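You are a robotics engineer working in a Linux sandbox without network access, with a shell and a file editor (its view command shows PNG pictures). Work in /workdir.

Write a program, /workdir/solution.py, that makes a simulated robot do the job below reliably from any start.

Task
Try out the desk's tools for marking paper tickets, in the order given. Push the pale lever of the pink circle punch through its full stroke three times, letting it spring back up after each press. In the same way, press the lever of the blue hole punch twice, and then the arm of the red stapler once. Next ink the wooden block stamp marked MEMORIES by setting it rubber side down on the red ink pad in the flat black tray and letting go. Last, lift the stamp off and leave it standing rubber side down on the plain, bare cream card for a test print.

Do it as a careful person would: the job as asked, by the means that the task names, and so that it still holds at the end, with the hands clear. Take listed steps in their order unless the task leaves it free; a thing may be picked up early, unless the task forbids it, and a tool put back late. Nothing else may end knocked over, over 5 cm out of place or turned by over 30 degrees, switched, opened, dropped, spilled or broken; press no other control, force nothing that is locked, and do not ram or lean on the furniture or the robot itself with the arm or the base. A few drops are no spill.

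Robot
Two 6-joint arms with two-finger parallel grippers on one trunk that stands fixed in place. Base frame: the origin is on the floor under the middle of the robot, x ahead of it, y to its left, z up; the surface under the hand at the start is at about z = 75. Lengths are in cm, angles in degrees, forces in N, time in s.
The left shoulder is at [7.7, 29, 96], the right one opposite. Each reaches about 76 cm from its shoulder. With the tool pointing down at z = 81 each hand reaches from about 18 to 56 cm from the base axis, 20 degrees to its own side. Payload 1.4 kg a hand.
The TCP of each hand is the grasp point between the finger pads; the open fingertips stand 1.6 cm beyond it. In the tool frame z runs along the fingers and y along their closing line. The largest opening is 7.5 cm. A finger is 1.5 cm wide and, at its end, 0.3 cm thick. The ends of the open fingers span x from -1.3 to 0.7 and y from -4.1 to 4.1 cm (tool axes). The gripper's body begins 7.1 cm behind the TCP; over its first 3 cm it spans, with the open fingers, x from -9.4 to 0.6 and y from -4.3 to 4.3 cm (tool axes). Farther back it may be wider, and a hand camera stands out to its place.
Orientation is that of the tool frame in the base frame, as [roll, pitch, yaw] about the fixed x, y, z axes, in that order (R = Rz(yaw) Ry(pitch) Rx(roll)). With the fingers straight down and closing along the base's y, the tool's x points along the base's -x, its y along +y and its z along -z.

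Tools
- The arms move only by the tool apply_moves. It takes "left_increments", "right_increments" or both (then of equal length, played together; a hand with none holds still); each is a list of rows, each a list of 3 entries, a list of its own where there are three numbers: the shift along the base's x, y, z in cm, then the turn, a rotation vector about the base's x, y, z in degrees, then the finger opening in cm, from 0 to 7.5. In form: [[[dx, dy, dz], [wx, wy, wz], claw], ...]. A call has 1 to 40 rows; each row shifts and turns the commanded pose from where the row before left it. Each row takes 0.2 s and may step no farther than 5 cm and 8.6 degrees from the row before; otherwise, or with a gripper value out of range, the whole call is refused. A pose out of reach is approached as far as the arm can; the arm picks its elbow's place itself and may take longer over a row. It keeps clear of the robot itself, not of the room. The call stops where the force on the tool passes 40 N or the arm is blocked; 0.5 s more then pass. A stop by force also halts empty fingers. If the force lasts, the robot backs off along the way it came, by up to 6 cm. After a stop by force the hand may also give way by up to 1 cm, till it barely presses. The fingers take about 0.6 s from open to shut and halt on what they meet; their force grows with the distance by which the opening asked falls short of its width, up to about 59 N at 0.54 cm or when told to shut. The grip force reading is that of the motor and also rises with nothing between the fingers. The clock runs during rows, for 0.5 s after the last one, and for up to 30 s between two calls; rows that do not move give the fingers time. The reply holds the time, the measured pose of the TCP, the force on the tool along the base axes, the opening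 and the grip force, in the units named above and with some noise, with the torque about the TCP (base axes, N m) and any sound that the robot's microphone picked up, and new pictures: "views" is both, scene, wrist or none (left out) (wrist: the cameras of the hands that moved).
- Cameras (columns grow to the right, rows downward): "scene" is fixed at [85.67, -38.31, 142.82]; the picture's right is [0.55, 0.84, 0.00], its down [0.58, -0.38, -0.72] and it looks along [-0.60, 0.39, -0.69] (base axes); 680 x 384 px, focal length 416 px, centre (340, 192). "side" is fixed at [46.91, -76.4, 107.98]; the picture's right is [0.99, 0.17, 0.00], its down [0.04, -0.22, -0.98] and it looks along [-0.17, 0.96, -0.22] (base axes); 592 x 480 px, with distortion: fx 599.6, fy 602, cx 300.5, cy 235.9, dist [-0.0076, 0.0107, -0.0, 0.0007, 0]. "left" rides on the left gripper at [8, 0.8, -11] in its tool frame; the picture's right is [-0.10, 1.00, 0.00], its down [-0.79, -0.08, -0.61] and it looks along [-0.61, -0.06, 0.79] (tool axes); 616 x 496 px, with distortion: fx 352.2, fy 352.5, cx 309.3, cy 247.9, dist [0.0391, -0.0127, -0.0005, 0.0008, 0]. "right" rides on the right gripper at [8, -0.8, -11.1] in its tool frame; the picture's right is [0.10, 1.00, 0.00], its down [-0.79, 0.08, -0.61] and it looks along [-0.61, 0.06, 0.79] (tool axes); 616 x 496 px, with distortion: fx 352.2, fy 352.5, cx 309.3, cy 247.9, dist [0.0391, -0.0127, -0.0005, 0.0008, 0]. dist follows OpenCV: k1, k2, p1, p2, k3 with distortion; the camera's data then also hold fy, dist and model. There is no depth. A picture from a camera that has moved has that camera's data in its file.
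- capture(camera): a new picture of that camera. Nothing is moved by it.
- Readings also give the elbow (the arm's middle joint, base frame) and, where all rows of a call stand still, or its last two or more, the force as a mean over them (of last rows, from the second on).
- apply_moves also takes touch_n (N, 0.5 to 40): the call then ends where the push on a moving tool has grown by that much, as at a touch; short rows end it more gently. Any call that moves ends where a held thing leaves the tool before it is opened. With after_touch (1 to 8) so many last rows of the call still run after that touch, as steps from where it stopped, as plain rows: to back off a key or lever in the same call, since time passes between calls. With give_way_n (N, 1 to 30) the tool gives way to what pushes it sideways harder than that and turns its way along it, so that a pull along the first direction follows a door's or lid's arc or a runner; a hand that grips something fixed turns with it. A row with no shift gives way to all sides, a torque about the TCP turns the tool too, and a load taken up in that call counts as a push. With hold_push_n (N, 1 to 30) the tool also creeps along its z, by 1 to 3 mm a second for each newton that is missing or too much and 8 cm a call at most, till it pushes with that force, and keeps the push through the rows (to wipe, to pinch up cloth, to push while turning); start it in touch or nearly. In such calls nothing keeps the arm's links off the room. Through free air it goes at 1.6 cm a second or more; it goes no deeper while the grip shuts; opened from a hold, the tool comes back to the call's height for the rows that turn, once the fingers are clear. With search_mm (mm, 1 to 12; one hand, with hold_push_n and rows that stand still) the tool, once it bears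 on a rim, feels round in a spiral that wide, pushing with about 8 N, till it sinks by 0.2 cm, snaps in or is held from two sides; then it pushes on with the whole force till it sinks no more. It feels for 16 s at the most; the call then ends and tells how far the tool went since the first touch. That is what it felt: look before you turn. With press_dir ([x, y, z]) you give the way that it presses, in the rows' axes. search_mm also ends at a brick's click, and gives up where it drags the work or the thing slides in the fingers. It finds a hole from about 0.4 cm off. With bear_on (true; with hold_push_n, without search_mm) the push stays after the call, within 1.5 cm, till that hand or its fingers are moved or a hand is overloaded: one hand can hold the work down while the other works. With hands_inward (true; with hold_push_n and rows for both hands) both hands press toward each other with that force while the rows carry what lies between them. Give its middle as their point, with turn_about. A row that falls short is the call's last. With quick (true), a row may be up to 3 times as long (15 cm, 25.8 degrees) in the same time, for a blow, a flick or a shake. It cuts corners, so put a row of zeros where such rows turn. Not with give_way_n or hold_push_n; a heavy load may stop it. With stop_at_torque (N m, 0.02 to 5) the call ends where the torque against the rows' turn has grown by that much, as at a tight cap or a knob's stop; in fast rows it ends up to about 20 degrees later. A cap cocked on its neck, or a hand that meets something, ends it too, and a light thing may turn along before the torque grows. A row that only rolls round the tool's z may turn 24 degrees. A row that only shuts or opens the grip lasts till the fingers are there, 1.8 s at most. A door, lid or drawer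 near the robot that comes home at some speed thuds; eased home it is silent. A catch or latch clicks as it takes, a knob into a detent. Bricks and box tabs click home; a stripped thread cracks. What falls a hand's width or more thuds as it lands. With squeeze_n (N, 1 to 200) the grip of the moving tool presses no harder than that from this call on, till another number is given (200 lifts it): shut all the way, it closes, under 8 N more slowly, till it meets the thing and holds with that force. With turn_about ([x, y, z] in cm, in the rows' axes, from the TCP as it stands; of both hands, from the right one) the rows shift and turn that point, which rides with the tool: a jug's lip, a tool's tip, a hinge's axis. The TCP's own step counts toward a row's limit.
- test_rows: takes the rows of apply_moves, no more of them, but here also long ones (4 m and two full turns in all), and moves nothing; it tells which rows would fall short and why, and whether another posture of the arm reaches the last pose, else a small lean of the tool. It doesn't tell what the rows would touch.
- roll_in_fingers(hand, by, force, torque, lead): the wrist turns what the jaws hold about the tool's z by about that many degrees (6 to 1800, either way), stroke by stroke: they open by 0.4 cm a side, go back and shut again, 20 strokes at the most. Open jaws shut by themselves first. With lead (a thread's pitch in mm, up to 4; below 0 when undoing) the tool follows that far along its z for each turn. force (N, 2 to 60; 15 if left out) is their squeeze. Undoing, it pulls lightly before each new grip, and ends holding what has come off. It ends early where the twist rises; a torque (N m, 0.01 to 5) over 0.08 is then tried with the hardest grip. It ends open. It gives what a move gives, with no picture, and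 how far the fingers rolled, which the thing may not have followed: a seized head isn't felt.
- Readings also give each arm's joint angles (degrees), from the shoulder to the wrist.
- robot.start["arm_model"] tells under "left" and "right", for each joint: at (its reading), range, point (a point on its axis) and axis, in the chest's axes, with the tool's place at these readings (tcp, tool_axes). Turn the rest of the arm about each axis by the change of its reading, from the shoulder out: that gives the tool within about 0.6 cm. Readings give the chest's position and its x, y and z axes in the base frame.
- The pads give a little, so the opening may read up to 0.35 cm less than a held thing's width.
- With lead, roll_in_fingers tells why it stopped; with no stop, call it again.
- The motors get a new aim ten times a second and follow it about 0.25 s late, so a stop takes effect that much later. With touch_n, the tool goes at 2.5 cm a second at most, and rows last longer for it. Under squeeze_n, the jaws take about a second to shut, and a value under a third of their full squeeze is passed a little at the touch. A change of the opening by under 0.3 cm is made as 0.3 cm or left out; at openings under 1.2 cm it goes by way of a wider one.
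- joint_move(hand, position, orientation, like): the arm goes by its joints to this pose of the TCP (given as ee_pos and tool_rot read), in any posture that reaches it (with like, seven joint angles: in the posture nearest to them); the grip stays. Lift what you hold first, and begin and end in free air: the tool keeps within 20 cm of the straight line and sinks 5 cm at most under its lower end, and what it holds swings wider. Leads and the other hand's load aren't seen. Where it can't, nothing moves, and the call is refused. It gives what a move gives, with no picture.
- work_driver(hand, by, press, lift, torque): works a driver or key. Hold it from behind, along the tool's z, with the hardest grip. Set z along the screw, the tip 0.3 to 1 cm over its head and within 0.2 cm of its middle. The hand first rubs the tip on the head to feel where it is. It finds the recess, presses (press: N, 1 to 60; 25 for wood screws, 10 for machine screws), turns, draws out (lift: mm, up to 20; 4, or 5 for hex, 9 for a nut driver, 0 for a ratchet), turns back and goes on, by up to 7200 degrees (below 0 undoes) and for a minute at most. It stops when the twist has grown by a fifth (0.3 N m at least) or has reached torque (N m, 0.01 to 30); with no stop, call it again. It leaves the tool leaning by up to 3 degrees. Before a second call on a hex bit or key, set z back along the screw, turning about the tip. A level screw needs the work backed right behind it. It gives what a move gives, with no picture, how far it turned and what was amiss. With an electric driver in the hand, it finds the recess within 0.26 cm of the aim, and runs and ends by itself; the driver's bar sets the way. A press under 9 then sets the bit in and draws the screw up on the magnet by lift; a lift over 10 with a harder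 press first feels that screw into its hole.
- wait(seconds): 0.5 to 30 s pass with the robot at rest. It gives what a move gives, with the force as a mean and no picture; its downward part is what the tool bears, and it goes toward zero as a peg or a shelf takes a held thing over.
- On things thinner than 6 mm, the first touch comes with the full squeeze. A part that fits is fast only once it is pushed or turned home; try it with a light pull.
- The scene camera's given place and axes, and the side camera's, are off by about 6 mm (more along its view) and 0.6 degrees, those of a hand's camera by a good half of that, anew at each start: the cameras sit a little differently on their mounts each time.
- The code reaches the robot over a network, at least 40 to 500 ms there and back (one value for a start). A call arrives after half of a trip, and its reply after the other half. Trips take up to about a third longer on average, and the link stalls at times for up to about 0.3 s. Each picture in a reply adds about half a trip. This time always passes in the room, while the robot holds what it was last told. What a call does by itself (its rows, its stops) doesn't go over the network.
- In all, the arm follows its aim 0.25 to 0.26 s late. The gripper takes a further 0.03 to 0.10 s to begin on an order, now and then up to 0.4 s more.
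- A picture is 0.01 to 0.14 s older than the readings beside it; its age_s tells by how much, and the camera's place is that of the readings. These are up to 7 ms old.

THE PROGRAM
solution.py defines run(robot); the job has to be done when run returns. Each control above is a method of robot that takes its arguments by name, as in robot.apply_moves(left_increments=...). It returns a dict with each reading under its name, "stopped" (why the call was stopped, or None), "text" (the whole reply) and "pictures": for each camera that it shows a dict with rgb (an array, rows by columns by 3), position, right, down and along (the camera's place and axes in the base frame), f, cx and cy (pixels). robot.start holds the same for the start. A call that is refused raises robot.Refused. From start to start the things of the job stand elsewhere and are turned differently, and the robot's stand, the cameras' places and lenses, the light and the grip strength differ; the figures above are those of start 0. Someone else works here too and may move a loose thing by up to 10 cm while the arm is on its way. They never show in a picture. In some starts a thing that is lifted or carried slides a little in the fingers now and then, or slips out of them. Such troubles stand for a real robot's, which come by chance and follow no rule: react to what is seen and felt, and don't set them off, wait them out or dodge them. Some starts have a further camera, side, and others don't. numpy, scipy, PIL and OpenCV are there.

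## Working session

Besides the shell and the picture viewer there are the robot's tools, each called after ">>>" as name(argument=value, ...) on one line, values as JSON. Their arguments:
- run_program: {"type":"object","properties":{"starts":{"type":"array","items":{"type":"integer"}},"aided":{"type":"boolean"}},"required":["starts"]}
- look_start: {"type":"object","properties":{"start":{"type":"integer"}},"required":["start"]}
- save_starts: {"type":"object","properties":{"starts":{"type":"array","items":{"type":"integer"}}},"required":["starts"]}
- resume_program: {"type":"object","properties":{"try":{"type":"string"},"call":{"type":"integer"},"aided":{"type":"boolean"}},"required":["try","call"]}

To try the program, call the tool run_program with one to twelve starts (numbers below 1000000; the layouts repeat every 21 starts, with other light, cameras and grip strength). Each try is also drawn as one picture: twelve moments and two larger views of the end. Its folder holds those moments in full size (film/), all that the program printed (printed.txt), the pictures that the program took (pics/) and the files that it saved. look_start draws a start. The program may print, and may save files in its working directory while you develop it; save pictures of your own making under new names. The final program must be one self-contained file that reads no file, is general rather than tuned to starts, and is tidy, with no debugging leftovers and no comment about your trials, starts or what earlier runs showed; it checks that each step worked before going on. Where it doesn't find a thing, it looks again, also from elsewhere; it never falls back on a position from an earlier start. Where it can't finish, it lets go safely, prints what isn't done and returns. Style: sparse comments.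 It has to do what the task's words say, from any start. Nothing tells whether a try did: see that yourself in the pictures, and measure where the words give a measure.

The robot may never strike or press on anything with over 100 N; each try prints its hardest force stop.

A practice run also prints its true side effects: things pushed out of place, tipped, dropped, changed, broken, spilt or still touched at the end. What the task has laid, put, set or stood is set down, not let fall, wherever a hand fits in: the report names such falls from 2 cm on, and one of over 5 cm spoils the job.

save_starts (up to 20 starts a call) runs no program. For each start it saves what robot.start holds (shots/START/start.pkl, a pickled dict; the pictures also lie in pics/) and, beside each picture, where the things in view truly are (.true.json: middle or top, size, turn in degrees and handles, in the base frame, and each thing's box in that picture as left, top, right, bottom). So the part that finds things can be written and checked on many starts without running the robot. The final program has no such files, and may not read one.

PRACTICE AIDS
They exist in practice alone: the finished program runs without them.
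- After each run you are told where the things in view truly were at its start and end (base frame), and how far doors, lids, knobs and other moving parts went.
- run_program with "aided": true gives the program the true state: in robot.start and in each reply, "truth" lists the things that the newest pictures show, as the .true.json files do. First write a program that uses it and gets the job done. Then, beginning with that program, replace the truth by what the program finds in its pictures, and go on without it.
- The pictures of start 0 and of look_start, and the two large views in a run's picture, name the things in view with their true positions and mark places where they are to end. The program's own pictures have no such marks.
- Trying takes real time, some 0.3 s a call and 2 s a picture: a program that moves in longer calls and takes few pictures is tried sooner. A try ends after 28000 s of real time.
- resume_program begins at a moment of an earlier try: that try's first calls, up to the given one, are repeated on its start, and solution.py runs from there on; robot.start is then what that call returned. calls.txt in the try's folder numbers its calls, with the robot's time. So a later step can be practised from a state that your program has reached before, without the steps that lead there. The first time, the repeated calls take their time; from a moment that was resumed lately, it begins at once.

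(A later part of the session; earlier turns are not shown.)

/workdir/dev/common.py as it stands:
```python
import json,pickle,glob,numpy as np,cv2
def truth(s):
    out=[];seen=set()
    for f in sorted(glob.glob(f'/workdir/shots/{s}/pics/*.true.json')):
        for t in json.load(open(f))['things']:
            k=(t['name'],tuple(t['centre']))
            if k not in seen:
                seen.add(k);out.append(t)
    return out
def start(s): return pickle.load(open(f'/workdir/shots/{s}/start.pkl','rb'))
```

View /workdir/view/sc0.png

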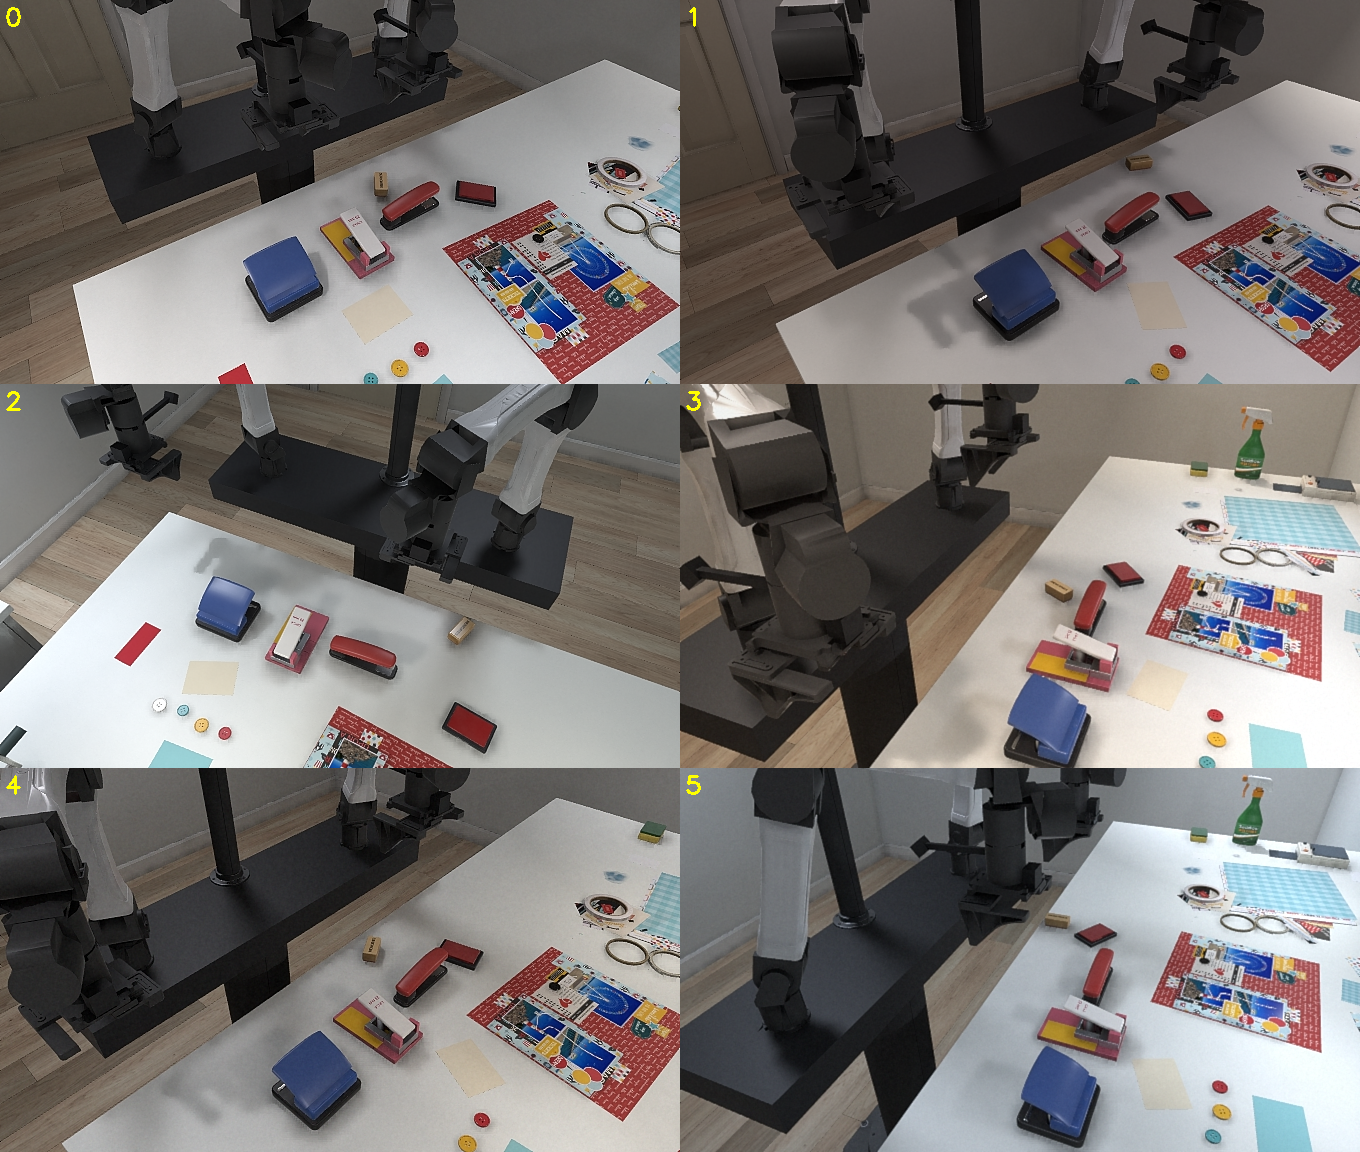

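View /workdir/view/sc1.png

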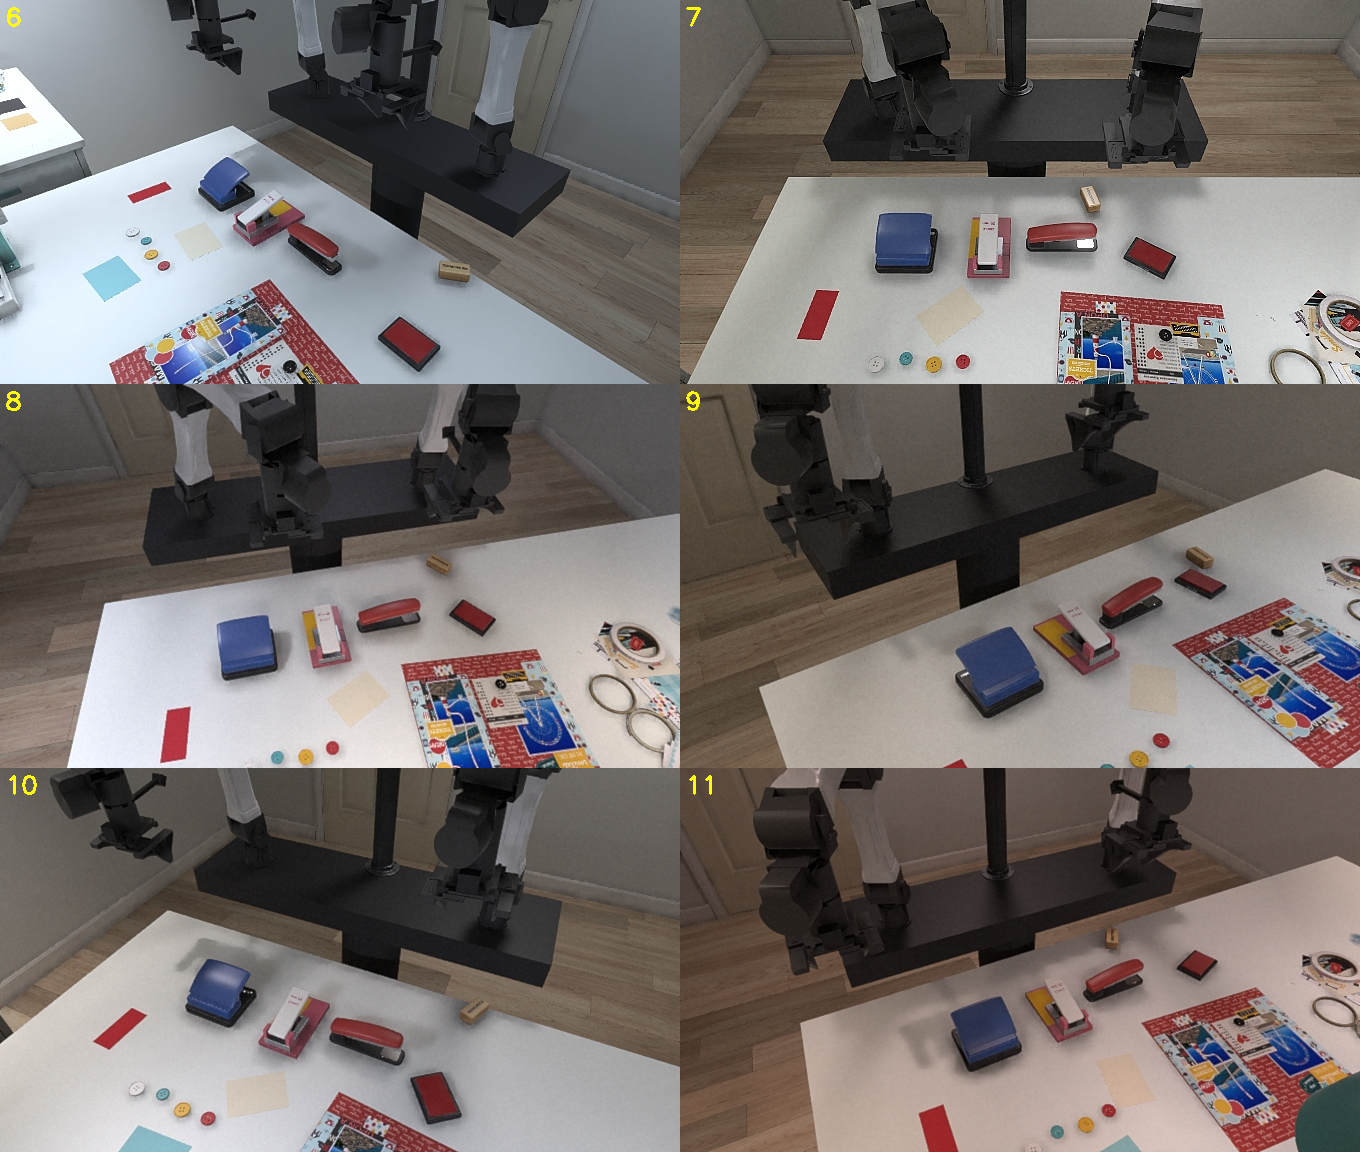

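View /workdir/view/sc2.png

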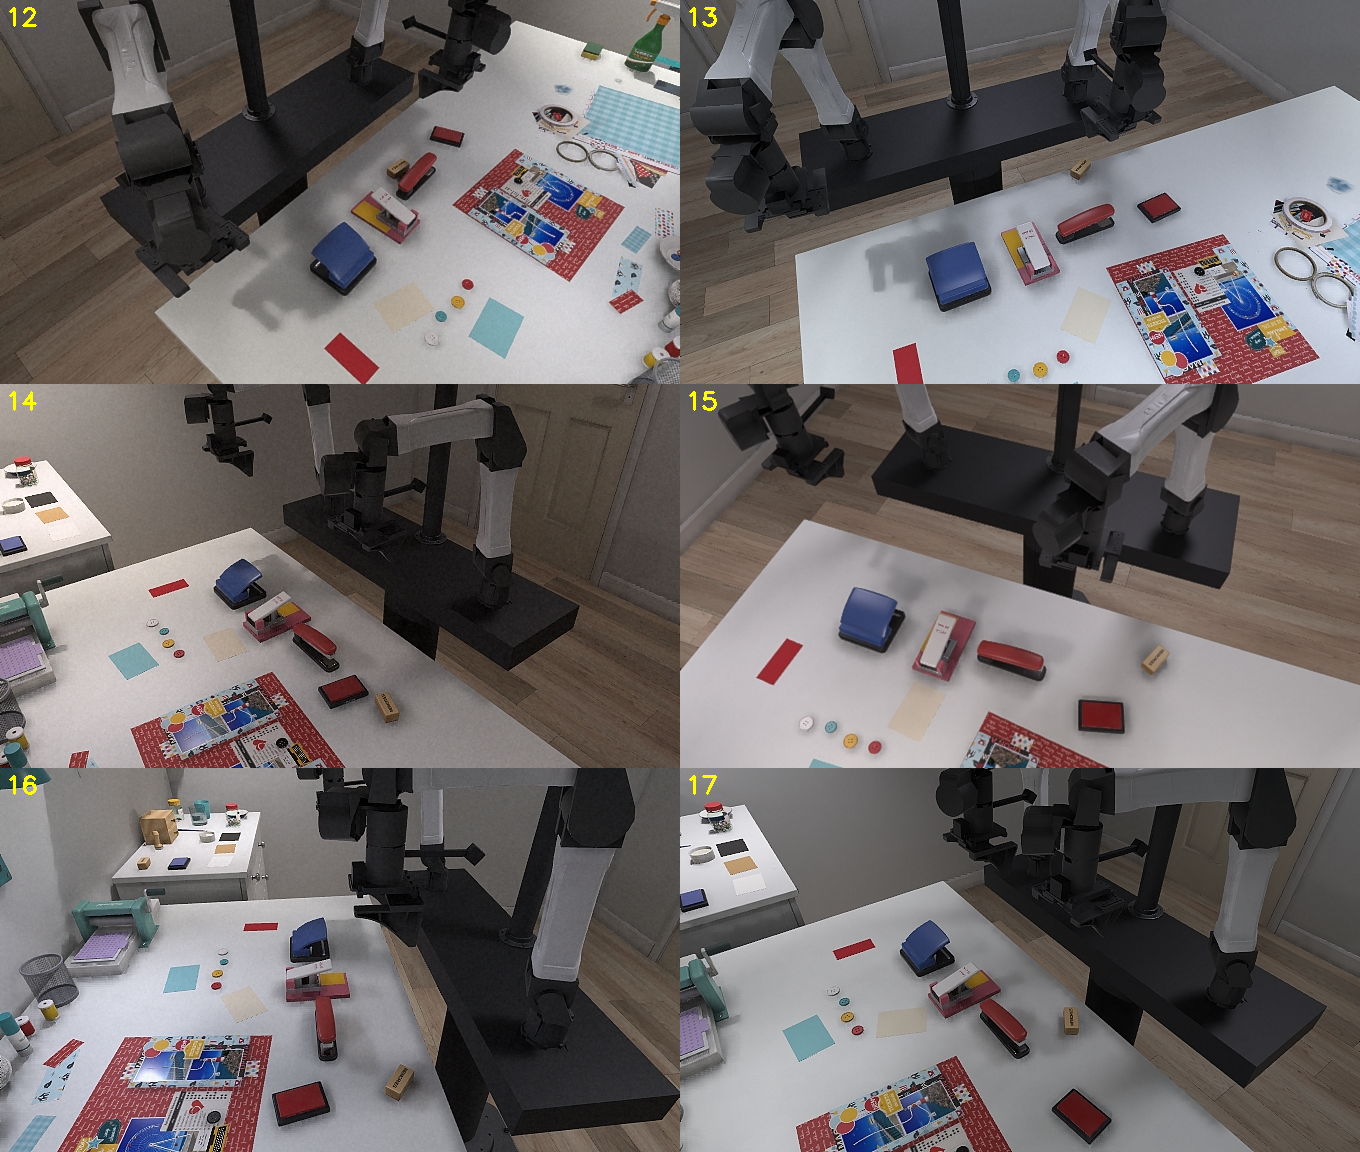

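```bash
cd /workdir/dev; python3 -c "
from common import *
ims=[]
for s in (1,3,7):
    d=start(s)['pictures']
    print({k:(v['rgb'].shape,v['f']) for k,v in d.items()})
    ims.append(np.hstack([cv2.resize(cv2.cvtColor(d[c]['rgb'],cv2.COLOR_RGB2BGR),(616,496)) for c in ('right','left')]))
cv2.imwrite('../view/w.png',np.vstack(ims))
for s in range(40):
    d=start(s)['pictures'];print(s,[(k,v['rgb'].shape[:2],v['f']) for k,v in d.items()],d['side']['position'])
for t in truth(7): print(t)
"
```

```text
{'scene': ((384, 680, 3), 488.0), 'right': ((496, 616, 3), 352.2), 'left': ((496, 616, 3), 352.2), 'side': ((480, 592, 3), 605.8)}
{'scene': ((384, 680, 3), 527.5), 'right': ((496, 616, 3), 352.2), 'left': ((496, 616, 3), 352.2), 'side': ((480, 592, 3), 535.0)}
{'scene': ((384, 680, 3), 450.4), 'right': ((496, 616, 3), 352.2), 'left': ((496, 616, 3), 352.2), 'side': ((480, 592, 3), 645.1)}
0 [('scene', (384, 680), 416.0), ('right', (496, 616), 352.2), ('left', (496, 616), 352.2), ('side', (480, 592), 599.6)] [ 46.91 -76.4  107.98]
1 [('scene', (384, 680), 488.0), ('right', (496, 616), 352.2), ('left', (496, 616), 352.2), ('side', (480, 592), 605.8)] [ 92.45  53.22 116.19]
2 [('scene', (384, 680), 452.4), ('right', (496, 616), 352.2), ('left', (496, 616), 352.2), ('side', (480, 592), 599.1)] [ 80.06 -76.79 115.36]
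3 [('scene', (384, 680), 527.5), ('right', (496, 616), 352.2), ('left', (496, 616), 352.2), ('side', (480, 592), 535.0)] [ 14.65  74.25 122.21]
4 [('scene', (384, 680), 510.0), ('right', (496, 616), 352.2), ('left', (496, 616), 352.2), ('side', (480, 592), 597.4)] [ 91.22  45.96 123.65]
5 [('scene', (384, 680), 464.1), ('right', (496, 616), 352.2), ('left', (496, 616), 352.2), ('side', (480, 592), 605.9)] [ 77.07  74.68 125.88]
6 [('scene', (384, 680), 423.9), ('right', (496, 616), 352.2), ('left', (496, 616), 352.2), ('side', (480, 592), 546.2)] [ 97.96 -62.29 115.73]
7 [('scene', (384, 680), 450.4), ('right', (496, 616), 352.2), ('left', (496, 616), 352.2), ('side', (480, 592), 645.1)] [ 20.85  85.64 121.34]
8 [('scene', (384, 680), 396.1), ('right', (496, 616), 352.2), ('left', (496, 616), 352.2), ('side', (480, 592), 645.1)] [ 17.06 -73.57 113.79]
9 [('scene', (384, 680), 514.2), ('right', (496, 616), 352.2), ('left', (496, 616), 352.2), ('side', (480, 592), 604.1)] [ 14.04  72.32 125.39]
10 [('scene', (384, 680), 459.5), ('right', (496, 616), 352.2), ('left', (496, 616), 352.2), ('side', (480, 592), 633.2)] [ 78.21 -73.78 120.35]
11 [('scene', (384, 680), 438.4), ('right', (496, 616), 352.2), ('left', (496, 616), 352.2), ('side', (480, 592), 602.0)] [ 92.31  59.25 108.73]
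12 [('scene', (384, 680), 426.1), ('right', (496, 616), 352.2), ('left', (496, 616), 352.2), ('side', (480, 592), 603.8)] [ 82.65  68.95 119.2 ]
13 [('scene', (384, 680), 414.5), ('right', (496, 616), 352.2), ('left', (496, 616), 352.2), ('side', (480, 592), 563.2)] [ 95.21 -61.79 109.91]
14 [('scene', (384, 680), 527.5), ('right', (496, 616), 352.2), ('left', (496, 616), 352.2), ('side', (480, 592), 645.1)] [ 75.44 -75.11 126.89]
15 [('scene', (384, 680), 477.3), ('right', (496, 616), 352.2), ('left', (496, 616), 352.2), ('side', (480, 592), 624.6)] [ 74.48 -85.48 115.91]
16 [('scene', (384, 680), 392.6), ('right', (496, 616), 352.2), ('left', (496, 616), 352.2), ('side', (480, 592), 645.1)] [ 61.08 -83.22 112.72]
17 [('scene', (384, 680), 431.6), ('right', (496, 616), 352.2), ('left', (496, 616), 352.2), ('side', (480, 592), 546.3)] [ 91.16 -55.33 116.98]
18 [('scene', (384, 680), 433.5), ('right', (496, 616), 352.2), ('left', (496, 616), 352.2), ('side', (480, 592), 564.2)] [ 94.28  55.32 127.95]
19 [('scene', (384, 680), 425.5), ('right', (496, 616), 352.2), ('left', (496, 616), 352.2), ('side', (480, 592), 604.4)] [ 92.52  60.86 105.9 ]
20 [('scene', (384, 680), 481.1), ('right', (496, 616), 352.2), ('left', (496, 616), 352.2), ('side', (480, 592), 645.1)] [ 99.98 107.08 128.87]
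21 [('scene', (384, 680), 425.4), ('right', (496, 616), 352.2), ('left', (496, 616), 352.2), ('side', (480, 592), 618.5)] [ 38.23  82.71 120.84]
22 [('scene', (384, 680), 511.8), ('right', (496, 616), 352.2), ('left', (496, 616), 352.2), ('side', (480, 592), 645.1)] [ 79.09 -74.05 117.25]
23 [('scene', (384, 680), 371.9), ('right', (496, 616), 352.2), ('left', (496, 616), 352.2), ('side', (480, 592), 501.2)] [ 76.33  68.72 128.99]
24 [('scene', (384, 680), 419.3), ('right', (496, 616), 352.2), ('left', (496, 616), 352.2), ('side', (480, 592), 594.6)] [ 87.74  67.87 119.36]
25 [('scene', (384, 680), 401.7), ('right', (496, 616), 352.2), ('left', (496, 616), 352.2), ('side', (480, 592), 603.3)] [ 88.11  52.29 116.16]
26 [('scene', (384, 680), 463.9), ('right', (496, 616), 352.2), ('left', (496, 616), 352.2), ('side', (480, 592), 533.7)] [ 36.66  80.89 121.93]
27 [('scene', (384, 680), 462.8), ('right', (496, 616), 352.2), ('left', (496, 616), 352.2), ('side', (480, 592), 527.1)] [ 84.33  75.35 127.64]
28 [('scene', (384, 680), 527.5), ('right', (496, 616), 352.2), ('left', (496, 616), 352.2), ('side', (480, 592), 543.9)] [ 91.46 -50.26 117.66]
29 [('scene', (384, 680), 527.5), ('right', (496, 616), 352.2), ('left', (496, 616), 352.2), ('side', (480, 592), 645.1)] [ 68.9  -79.38 118.29]
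30 [('scene', (384, 680), 484.7), ('right', (496, 616), 352.2), ('left', (496, 616), 352.2), ('side', (480, 592), 645.1)] [ 57.14 -87.3  128.69]
31 [('scene', (384, 680), 406.5), ('right', (496, 616), 352.2), ('left', (496, 616), 352.2), ('side', (480, 592), 623.9)] [ 83.19 -71.01 118.69]
32 [('scene', (384, 680), 527.5), ('right', (496, 616), 352.2), ('left', (496, 616), 352.2), ('side', (480, 592), 586.3)] [ 91.28 -65.88 106.55]
33 [('scene', (384, 680), 381.5), ('right', (496, 616), 352.2), ('left', (496, 616), 352.2), ('side', (480, 592), 645.1)] [  67.5  -103.6   135.14]
34 [('scene', (384, 680), 392.8), ('right', (496, 616), 352.2), ('left', (496, 616), 352.2), ('side', (480, 592), 569.1)] [ 84.72 -69.19 115.84]
35 [('scene', (384, 680), 490.2), ('right', (496, 616), 352.2), ('left', (496, 616), 352.2), ('side', (480, 592), 592.8)] [ 76.95  71.5  117.55]
36 [('scene', (384, 680), 471.7), ('right', (496, 616), 352.2), ('left', (496, 616), 352.2), ('side', (480, 592), 626.4)] [ 79.79 -82.02 119.13]
37 [('scene', (384, 680), 527.5), ('right', (496, 616), 352.2), ('left', (496, 616), 352.2), ('side', (480, 592), 578.5)] [ 87.92  62.7  122.07]
38 [('scene', (384, 680), 447.7), ('right', (496, 616), 352.2), ('left', (496, 616), 352.2), ('side', (480, 592), 591.3)] [ 90.37  55.26 122.36]
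39 [('scene', (384, 680), 445.9), ('right', (496, 616), 352.2), ('left', (496, 616), 352.2), ('side', (480, 592), 544.5)] [ 90.35  65.58 108.62]
{'name': 'punch lever', 'centre': [39.5, -5.0, 80.8], 'moves': 'turns', 'axis': [0.0, -1.0, 0.0], 'pivot': [44.0, -5.0, 79.6], 'now': -14.0, 'shut_open': [-14.0, 0.0], 'box': [-3, 166, 81, 256]}
{'name': 'hole punch lever', 'centre': [38.0, -22.0, 80.8], 'handles': [[35.3, -22.0, 82.2]], 'moves': 'turns', 'axis': [0.0, -1.0, 0.0], 'pivot': [41.9, -22.0, 78.4], 'now': -0.0, 'shut_open': [0.0, 16.0]}
{'name': 'stapler arm', 'centre': [37.0, 9.9, 79.1], 'handles': [[37.0, 14.0, 80.6]], 'moves': 'turns', 'axis': [-1.0, 0.0, 0.0], 'pivot': [37.0, 4.1, 77.4], 'now': -0.0, 'shut_open': [0.0, 9.0], 'box': [103, 141, 259, 188]}
{'name': 'rubber stamp', 'centre': [25.3, 17.0, 76.2], 'size': [6.0, 3.0, 2.5], 'yaw': -167.0, 'tilt': 0, 'foot_top_z': [75.0, 77.5], 'box': [207, -5, 264, 46]}
{'name': 'red ink pad', 'centre': [40.5, 27.8, 75.8], 'size': [9.0, 6.2, 1.6], 'yaw': 56.0, 'tilt': 0, 'foot_top_z': [75.0, 76.5], 'box': [319, 114, 423, 202]}
{'name': 'card', 'centre': [52.9, -11.8, 75.0], 'size': [10.5, 7.4, 0.0], 'yaw': -51.0, 'tilt': 0, 'foot_top_z': [75.0, 75.0], 'box': [19, 254, 113, 321]}
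{'name': 'punch ram', 'centre': [39.0, -5.0, 78.8], 'moves': 'slides', 'axis': [0.0, 0.0, 1.0], 'now': 1.22, 'shut_open': [-0.1, 1.4], 'box': [27, 182, 61, 211]}
{'name': 'card strip', 'centre': [36.2, -7.0, 76.2], 'size': [4.5, 10.0, 0.0], 'yaw': -90.0, 'tilt': 0, 'foot_top_z': [76.2, 76.2], 'box': [-3, 109, 67, 209]}
{'name': 'circle punch', 'centre': [37.8, -5.0, 77.5], 'size': [8.4, 14.7, 5.0], 'yaw': -90.0, 'tilt': 0, 'foot_top_z': [75.0, 80.0], 'box': [-3, 93, 123, 259]}
{'name': 'hole punch', 'centre': [39.0, -22.0, 76.9], 'size': [11.5, 10.5, 3.8], 'yaw': -90.0, 'tilt': 0, 'foot_top_z': [75.0, 78.8]}
{'name': 'stapler', 'centre': [37.0, 10.0, 76.6], 'size': [15.0, 3.8, 3.2], 'yaw': -90.0, 'tilt': 0, 'foot_top_z': [75.0, 78.2], 'box': [113, 121, 268, 160]}
{'name': 'self-adhesive button', 'centre': [57.1, 27.5, 75.4], 'size': [2.3, 2.3, 0.5], 'yaw': -70.0, 'tilt': 0, 'foot_top_z': [75.2, 75.7], 'box': [361, 272, 379, 286]}
{'name': 'short piece of twine', 'centre': [59.1, 28.7, 75.3], 'corners': [[60.9, 25.2, 75.3], [59.1, 33.6, 75.3], [58.4, 32.7, 75.3], [60.1, 25.1, 75.3]], 'top_z': 75.3, 'box': [351, 280, 409, 301]}
{'name': 'heart sticker', 'centre': [60.3, 25.0, 75.2], 'size': [2.7, 2.5, 0.0], 'yaw': -90.0, 'tilt': 0, 'foot_top_z': [75.2, 75.2], 'box': [341, 290, 361, 304]}
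{'name': 'long piece of twine', 'centre': [62.8, 16.9, 75.5], 'corners': [[71.3, 15.8, 75.5], [71.3, 15.8, 75.5], [58.8, 19.1, 75.5], [59.7, 14.5, 75.5]], 'top_z': 75.5, 'box': [275, 293, 324, 355]}
{'name': 'scrapbook page', 'centre': [64.6, 23.0, 75.2], 'size': [30.5, 30.5, 0.5], 'yaw': -95.0, 'tilt': 0, 'foot_top_z': [75.0, 75.5], 'box': [236, 228, 469, 385]}
```

View /workdir/view/w.png

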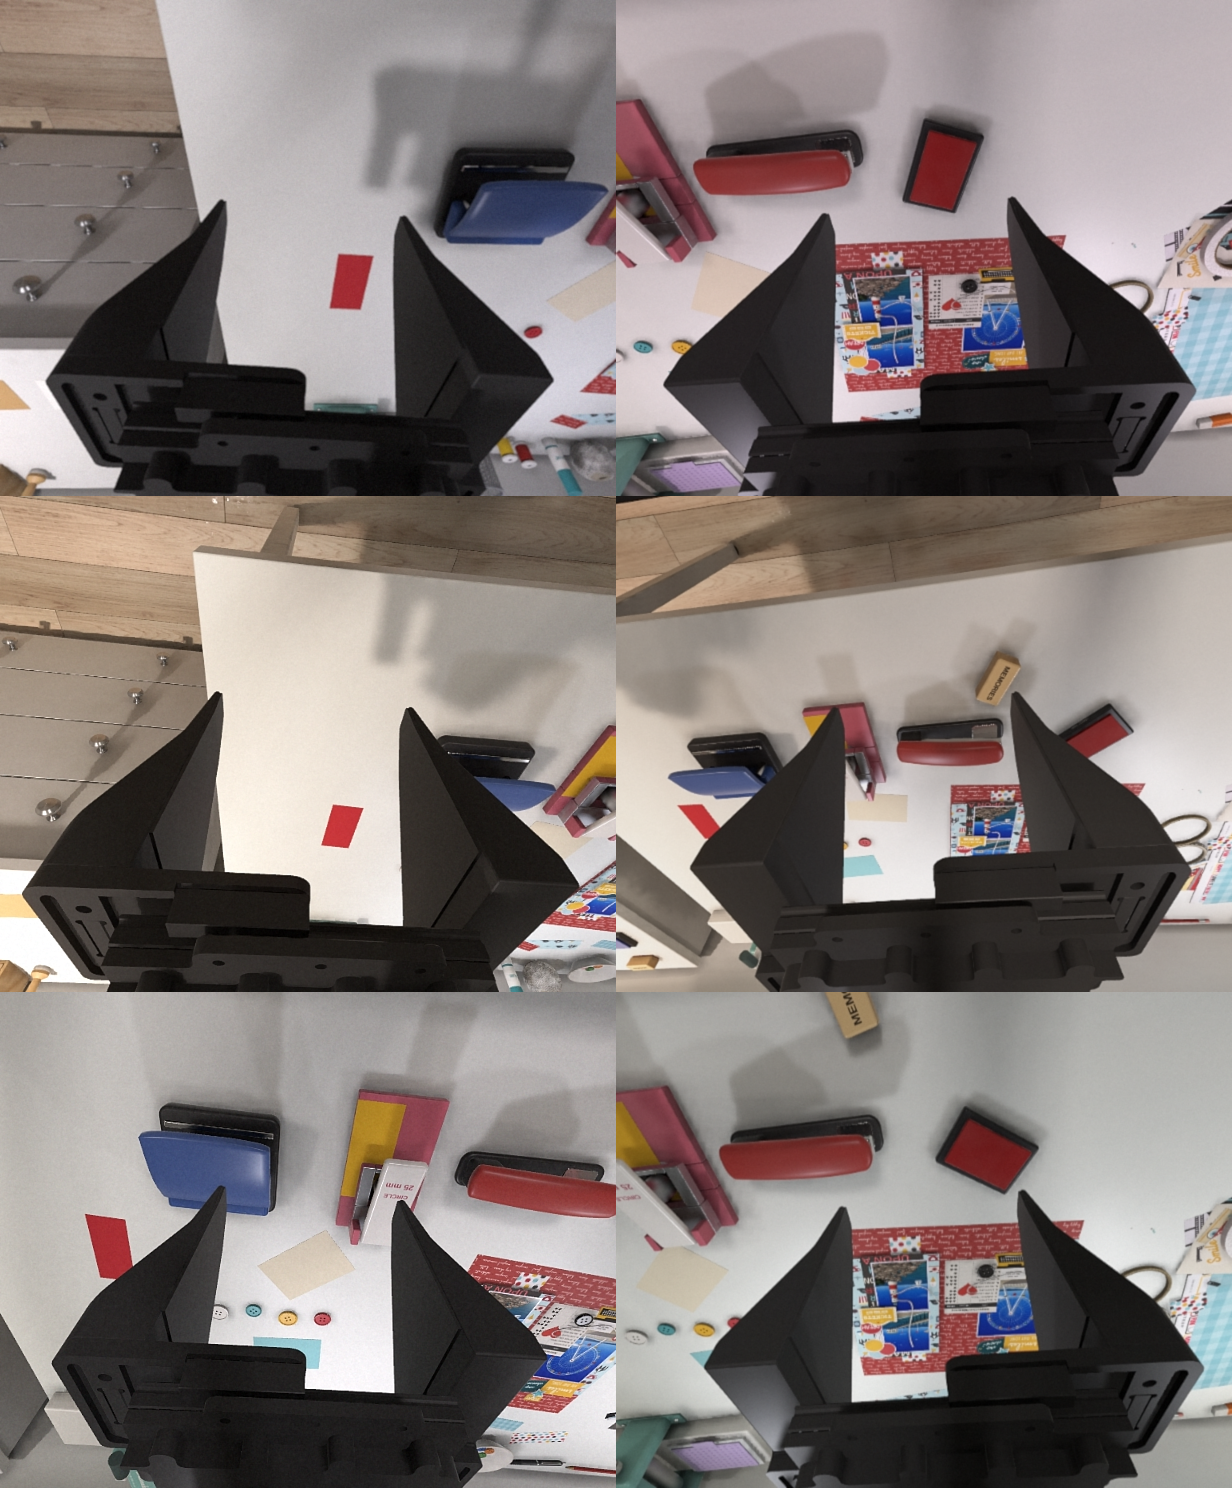

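```bash
cd /workdir/dev; cat > kin.py <<'E'
import numpy as np
from scipy.spatial.transform import Rotation as Rot
from scipy.optimize import least_squares
class Arm:
    def __init__(s,m,chest):
        k=[0,1,3,4,5,6]
        s.q0=np.array(m['at'])[k];s.rng=np.array(m['range'])[k]
        s.pt=np.array(m['point'])[k]+chest;s.ax=np.array(m['axis'])[k]
        s.ax/=np.linalg.norm(s.ax,axis=1)[:,None]
        s.p0=np.array(m['tcp'])+chest;s.R0=np.array(m['tool_axes']).T
    def fk(s,q,joints=False):
        R=np.eye(3);t=np.zeros(3);J=[]
        for a,p,d in zip(s.ax,s.pt,np.radians(q-s.q0)):
            J.append(R@p+t)
            r=Rot.from_rotvec(a*d).as_matrix()
            t=t+R@(p-r@p);R=R@r
        if joints: return R@s.p0+t,R@s.R0,np.array(J)
        return R@s.p0+t,R@s.R0
    def ik(s,p,R,q=None):
        q=s.q0 if q is None else q
        def f(q):
            a,b=s.fk(q);return np.r_[a-p,20*Rot.from_matrix(b@R.T).as_rotvec()]
        r=least_squares(f,np.clip(q,s.rng[:,0]+.01,s.rng[:,1]-.01),bounds=(s.rng[:,0],s.rng[:,1]))
        return r.x,np.linalg.norm(r.fun)
def tool(az,tilt):
    return Rot.from_euler('z',az,degrees=True).as_matrix()@Rot.from_euler('y',-tilt,degrees=True).as_matrix()@np.diag([-1.,1,-1])
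E
python3 -c "
from common import *;from kin import *
np.set_printoptions(precision=1,suppress=True)
d=start(0);A=Arm(d['arm_model']['left'],np.array([0,0,96.]))
print(A.fk(A.q0,True))
print(tool(0,40))
for tilt in (0,20,30,40,45,50,55,60):
  for daz in (0,-20,-40,-60):
    q=None;last=None;first=None
    for r in np.arange(20,76,.5):
        p=np.array([6+r*np.cos(-.6),30+r*np.sin(-.6),77.2])
        q,e=A.ik(p,tool(np.degrees(-.6)+daz,tilt),q)
        if e<.02:
            last=(r,q.copy())
            if first is None:first=(r,q.copy())
    print(tilt,daz,first,last)
"
```

```text
(array([30.2, 14.3, 98.3]), array([[-1., -0.,  0.],
       [-0.,  1.,  0.],
       [-0.,  0., -1.]]), array([[  6. ,  30. ,  91.9],
       [  7.8,  29. ,  96. ],
       [ 12.4,  26.4, 121.8],
       [ 34.5,  14.2, 122.4],
       [ 38. ,  12.3, 115. ],
       [ 34.5,  14.2, 111.5]]))
[[-0.8  0.   0.6]
 [ 0.   1.   0. ]
 [-0.6  0.  -0.8]]
0 0 (np.float64(20.0), array([ 34.4,  15.9, 140.9,  23.2,  90. ,  -0. ])) (np.float64(48.5), array([34.4, 76.7, 28.9, 74.4, 90. , -0. ]))
0 -20 (np.float64(20.0), array([ 38. ,  15.6, 141.4,  23. ,  90. , -16.4])) (np.float64(49.0), array([ 36. ,  79.3,  23.7,  77. ,  90. , -18.4]))
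0 -40 (np.float64(20.0), array([ 41.3,  14.5, 143. ,  22.5,  90. , -33.1])) (np.float64(49.5), array([ 37.4,  77.1,  28.1,  74.8,  90. , -36.9]))
0 -60 (np.float64(20.0), array([ 44.1,  12.8, 145.4,  21.8,  90. , -50.2])) (np.float64(51.0), array([ 38.5,  82.8,  16.6,  80.6,  90. , -55.9]))
20 0 (np.float64(20.0), array([ 34.4,   0.3, 160.3,  -0.6,  90. ,  -0. ])) (np.float64(57.0), array([34.4, 76.9, 28.5, 54.6, 90. , -0. ]))
20 -20 (np.float64(20.0), array([ 32.7,   0.6, 159.7,   0.9,  82.8, -20.4])) (np.float64(57.0), array([ 33.8,  79.3,  23.4,  58.4,  83.1, -19.4]))
20 -40 (np.float64(20.0), array([ 31.4,   1.8, 158. ,   5.4,  76.5, -41.2])) (np.float64(56.0), array([ 33.3,  76.3,  29.2,  59.2,  77. , -39.3]))
20 -60 (np.float64(20.0), array([ 30.4,   3.7, 155.2,  12. ,  72.1, -62.5])) (np.float64(55.0), array([ 33. ,  77.3,  26.9,  65.9,  72.5, -59.9]))
30 0 (np.float64(20.0), array([ 34.4,  -5.2, 170.1, -14.9,  90. ,  -0. ])) (np.float64(61.5), array([34.4, 81. , 22.5, 46.5, 90. , -0. ]))
30 -20 (np.float64(20.0), array([ 28.8,  -4.3, 168.6, -11.8,  77.5, -22.5])) (np.float64(61.0), array([ 32.8,  80.9,  22.5,  48.4,  79.4, -18.9]))
30 -40 (np.float64(20.0), array([ 24.5,  -1.6, 164.5,  -3.3,  67.5, -45.8])) (np.float64(59.5), array([ 31.4,  80.3,  23. ,  53.8,  70.1, -38.9]))
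30 -60 (np.float64(20.0), array([ 22. ,   2.9, 158.3,   8.8,  61.5, -69.8])) (np.float64(57.0), array([ 30.3,  78.4,  26.2,  61.3,  63.3, -60.7]))
40 0 (np.float64(22.5), array([ 34.4,   1.2, 174.4, -35.5,  90. ,  -0. ])) (np.float64(65.5), array([34.4, 83.2, 22.1, 34.7, 90. , -0. ]))
40 -20 (np.float64(21.5), array([ 24.7,  -0.6, 174.1, -29.5,  71.4, -23.6])) (np.float64(64.5), array([ 31.9,  80. ,  28.2,  34. ,  75.8, -17.6]))
40 -40 (np.float64(20.0), array([ 16.3,  -1.1, 169.9, -12.7,  56.9, -50.9])) (np.float64(62.5), array([ 29.7,  81.3,  24.5,  43.4,  63.1, -37.2]))
40 -60 (np.float64(20.0), array([ 13.2,   5.5, 159.7,   7.4,  50.6, -78.5])) (np.float64(59.0), array([ 27.9,  81.9,  21.7,  57.9,  53.9, -60.5]))
45 0 (np.float64(24.5), array([ 34.4,   8.7, 174.5, -48.2,  90. ,  -0. ])) (np.float64(67.5), array([34.4, 88.6, 13.8, 32.7, 90. , -0. ]))
45 -20 (np.float64(23.0), array([ 23.1,   5.8, 174.9, -41.2,  68.5, -23.2])) (np.float64(66.5), array([ 31.5,  83.9,  22.9,  30.6,  74. , -16.6]))
45 -40 (np.float64(20.0), array([ 11.8,   1.1, 172. , -17.9,  51.1, -53.7])) (np.float64(64.0), array([ 28.9,  83. ,  23.3,  38.7,  59.7, -35.8]))
45 -60 (np.float64(20.0), array([  8.9,   8.2, 159.6,   7.7,  45.2, -83.7])) (np.float64(60.0), array([ 26.7,  86.7,  13.8,  58.7,  49.2, -59.8]))
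50 0 (np.float64(26.5), array([ 34.4,  17.2, 174. , -61.3,  90. ,  -0. ])) (np.float64(69.0), array([34.4, 85. , 23.9, 21.1, 90. , -0. ]))
50 -20 (np.float64(25.0), array([ 22.2,  14.2, 174.3, -53.8,  65.9, -22. ])) (np.float64(68.0), array([ 31.1,  83.7,  26.1,  22.6,  72.4, -15.5]))
50 -40 (np.float64(20.0), array([  7.2,   4.7, 173.7, -23.3,  45.1, -56.7])) (np.float64(65.5), array([ 28.1,  86.2,  19.3,  35. ,  56.4, -33.9]))
50 -60 (np.float64(20.0), array([  4.7,  11.7, 158.9,   9. ,  40. , -89.5])) (np.float64(60.5), array([ 25.6,  81.6,  26.3,  48.8,  44.4, -58.9]))
55 0 (np.float64(28.0), array([ 34.4,  26.4, 174. , -75.4,  90. ,  -0. ])) (np.float64(70.5), array([34.4, 85.9, 25.3, 13.8, 90. , -0. ]))
55 -20 (np.float64(26.5), array([ 21.1,  23.2, 174.1, -67.3,  63.3, -20.6])) (np.float64(69.5), array([ 30.7,  85.3,  26. ,  16.1,  70.8, -14.1]))
55 -40 (np.float64(20.0), array([  2.6,   9.9, 174.8, -28.7,  38.9, -60.2])) (np.float64(66.5), array([ 27.4,  83.9,  27.1,  24.8,  53.2, -31.6]))
55 -60 (np.float64(20.0), array([  0.8,  16. , 157.5,  11.7,  35.2, -96.3])) (np.float64(61.5), array([ 24.6,  85. ,  21.7,  47. ,  39.8, -57.2]))
60 0 (np.float64(30.0), array([ 34.4,  35.2, 171.9, -87.2,  90. ,  -0. ])) (np.float64(72.0), array([34.4, 89.1, 22.4,  8.5, 90. , -0. ]))
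60 -20 (np.float64(27.5), array([ 19.8,  33.2, 174.2, -82.4,  60.6, -19. ])) (np.float64(71.0), array([ 30.4,  89.1,  21.8,  11.4,  69.4, -12.6]))
60 -40 (np.float64(20.5), array([ -0.7,  16.7, 174.7, -35.4,  33.2, -62. ])) (np.float64(68.0), array([ 26.8,  90. ,  18. ,  22.6,  50.2, -28.7]))
60 -60 (np.float64(20.0), array([  -2.8,   21.1,  155.3,   15.9,   30.8, -104.2])) (np.float64(62.0), array([ 23.7,  83.2,  28.2,  38.8,  35.2, -55. ]))
```

```bash
cd /workdir/dev; python3 -c "
from common import *
a=start(0)['pictures']['side']['rgb'][0:240,130:400]
b=start(8)['pictures']['side']['rgb']
a=cv2.resize(a,None,fx=3,fy=3,interpolation=cv2.INTER_CUBIC)
a=(255*(a/255.)**0.6).astype(np.uint8)
c=cv2.resize(start(0)['pictures']['side']['rgb'][270:480,270:450],None,fx=3.43,fy=3.43,interpolation=cv2.INTER_CUBIC)[:720]
cv2.imwrite('../view/a.png',np.hstack([a,c])[:,:,::-1])
"
```

```text
(no output)
```

View /workdir/view/a.png

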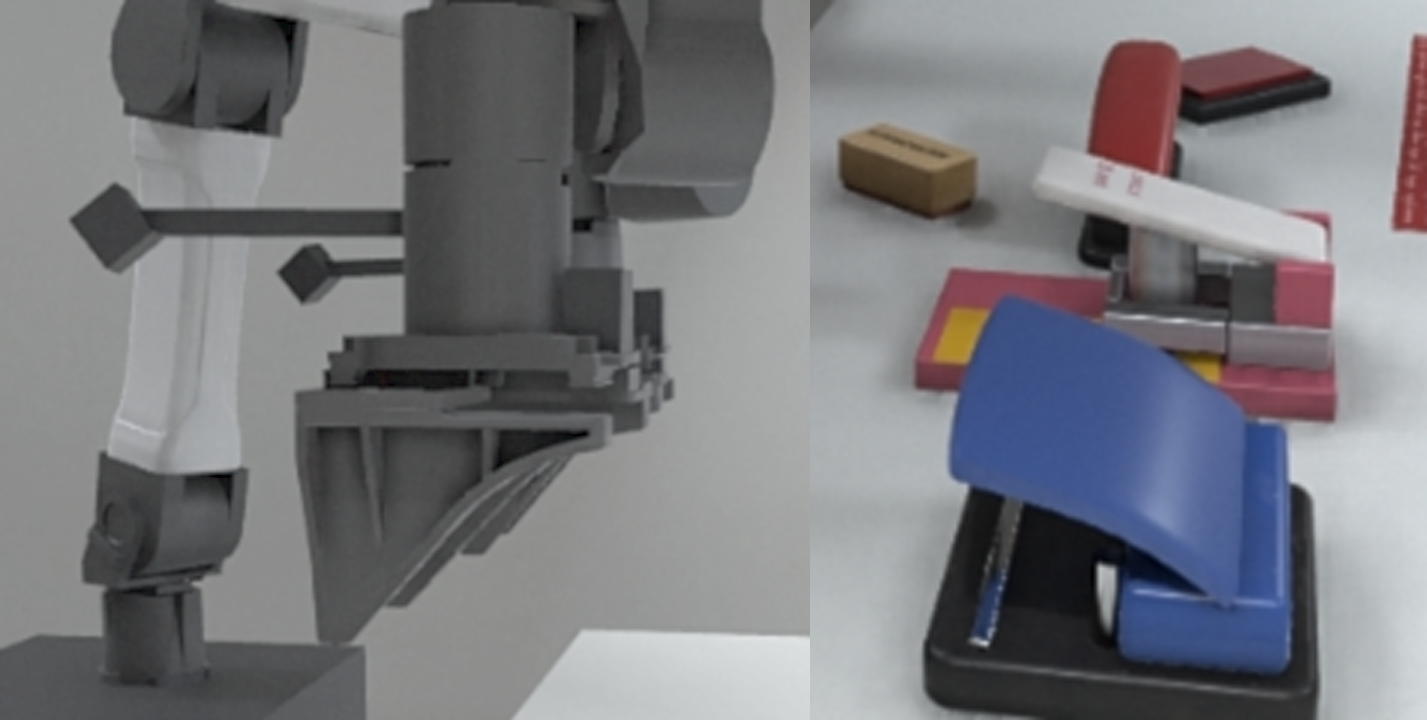

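```bash
cd /workdir; cat > dev/base.py <<'E'
import numpy as np, json, pickle
from scipy.spatial.transform import Rotation as Rot
np.set_printoptions(precision=2,suppress=True,linewidth=200)
def tool(az,tilt):
    return Rot.from_euler('z',az,degrees=True).as_matrix()@Rot.from_euler('y',-tilt,degrees=True).as_matrix()@np.diag([-1.,1,-1])
class B:
    def __init__(s,robot):
        s.robot=robot;s.r=robot.start;s.claw={'left':7.5,'right':7.5};s.T={}
        s.note(s.r)
    def note(s,r):
        s.r=r
        t=r.get('truth')
        if t:
            if isinstance(t,dict): t=t.get('things',t)
            for x in t: s.T[x['name']]=x
    def p(s,h): return np.array(s.r[h+'_ee_pos'],float)
    def R(s,h): return Rot.from_euler('xyz',s.r[h+'_tool_rot'],degrees=True).as_matrix()
    def F(s,h): return np.array(s.r[h+'_wrist_force'],float)
    def rows(s,h,rows,**k):
        s.note(s.robot.apply_moves(**{h+'_increments':rows},**k));return s.r
    def rel(s,h,d,w=(0,0,0),claw=None,step=3.,still=0,**k):
        if claw is not None: s.claw[h]=claw
        d=np.array(d,float);w=np.array(w,float)
        n=int(max(1,np.ceil(np.linalg.norm(d)/step),np.ceil(np.linalg.norm(w)/7)))
        rows=[[list(d/n),list(w/n),s.claw[h]]]*n+[[[0,0,0],[0,0,0],s.claw[h]]]*still
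        return s.rows(h,rows,**k)
    def go(s,h,p,R=None,**k):
        w=(0,0,0) if R is None else np.degrees(Rot.from_matrix(R@s.R(h).T).as_rotvec())
        return s.rel(h,np.array(p)-s.p(h),w,**k)
    def log(s,h,tag=''):
        print(tag,'t',s.r['clock'],'p',s.p(h),'rot',s.r[h+'_tool_rot'],'F',s.F(h),'w',s.r[h+'_gripper_width'],s.r['stopped'] or '',s.r.get('sound',''))
E
cat dev/base.py > solution.py; cat >> solution.py <<'E'
def run(robot):
    b=B(robot)
    print(type(robot.start['truth']),[m for m in dir(robot) if m[0]!='_'])
    pl=np.array(b.T['punch lever']['pivot'])
    hp=np.array(b.T['hole punch lever']['handles'][0]);sa=np.array(b.T['stapler arm']['handles'][0])
    for h,name,p,az in (('right','punch lever',pl+[-8.3,0,2.9],0),('right','hole punch lever',hp,0),('left','stapler arm',sa,0)):
        b.go(h,[p[0],p[1],92],tool(az,0),claw=7.5);b.log(h,'above')
        b.go(h,[p[0],p[1],p[2]+4.5],tool(az,0),views='wrist');b.log(h,'near')
        b.go(h,[p[0],p[1],p[2]+3],tool(az,0),claw=0,still=3,views='both');b.log(h,'near2')
        if name=='punch lever': print(b.r['text'])
        for i in range(18):
            b.rel(h,[0,0,-.4],still=2,views='scene');b.log(h,f"{i} now {b.T[name]['now']}")
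            if b.r['stopped']: print(b.r['text']);break
        b.rel(h,[0,0,10],views='scene');b.log(h,f"up now {b.T[name]['now']}")
        if name=='hole punch lever': b.go(h,[30,-35,98])
E
```

```text
(no output)
```

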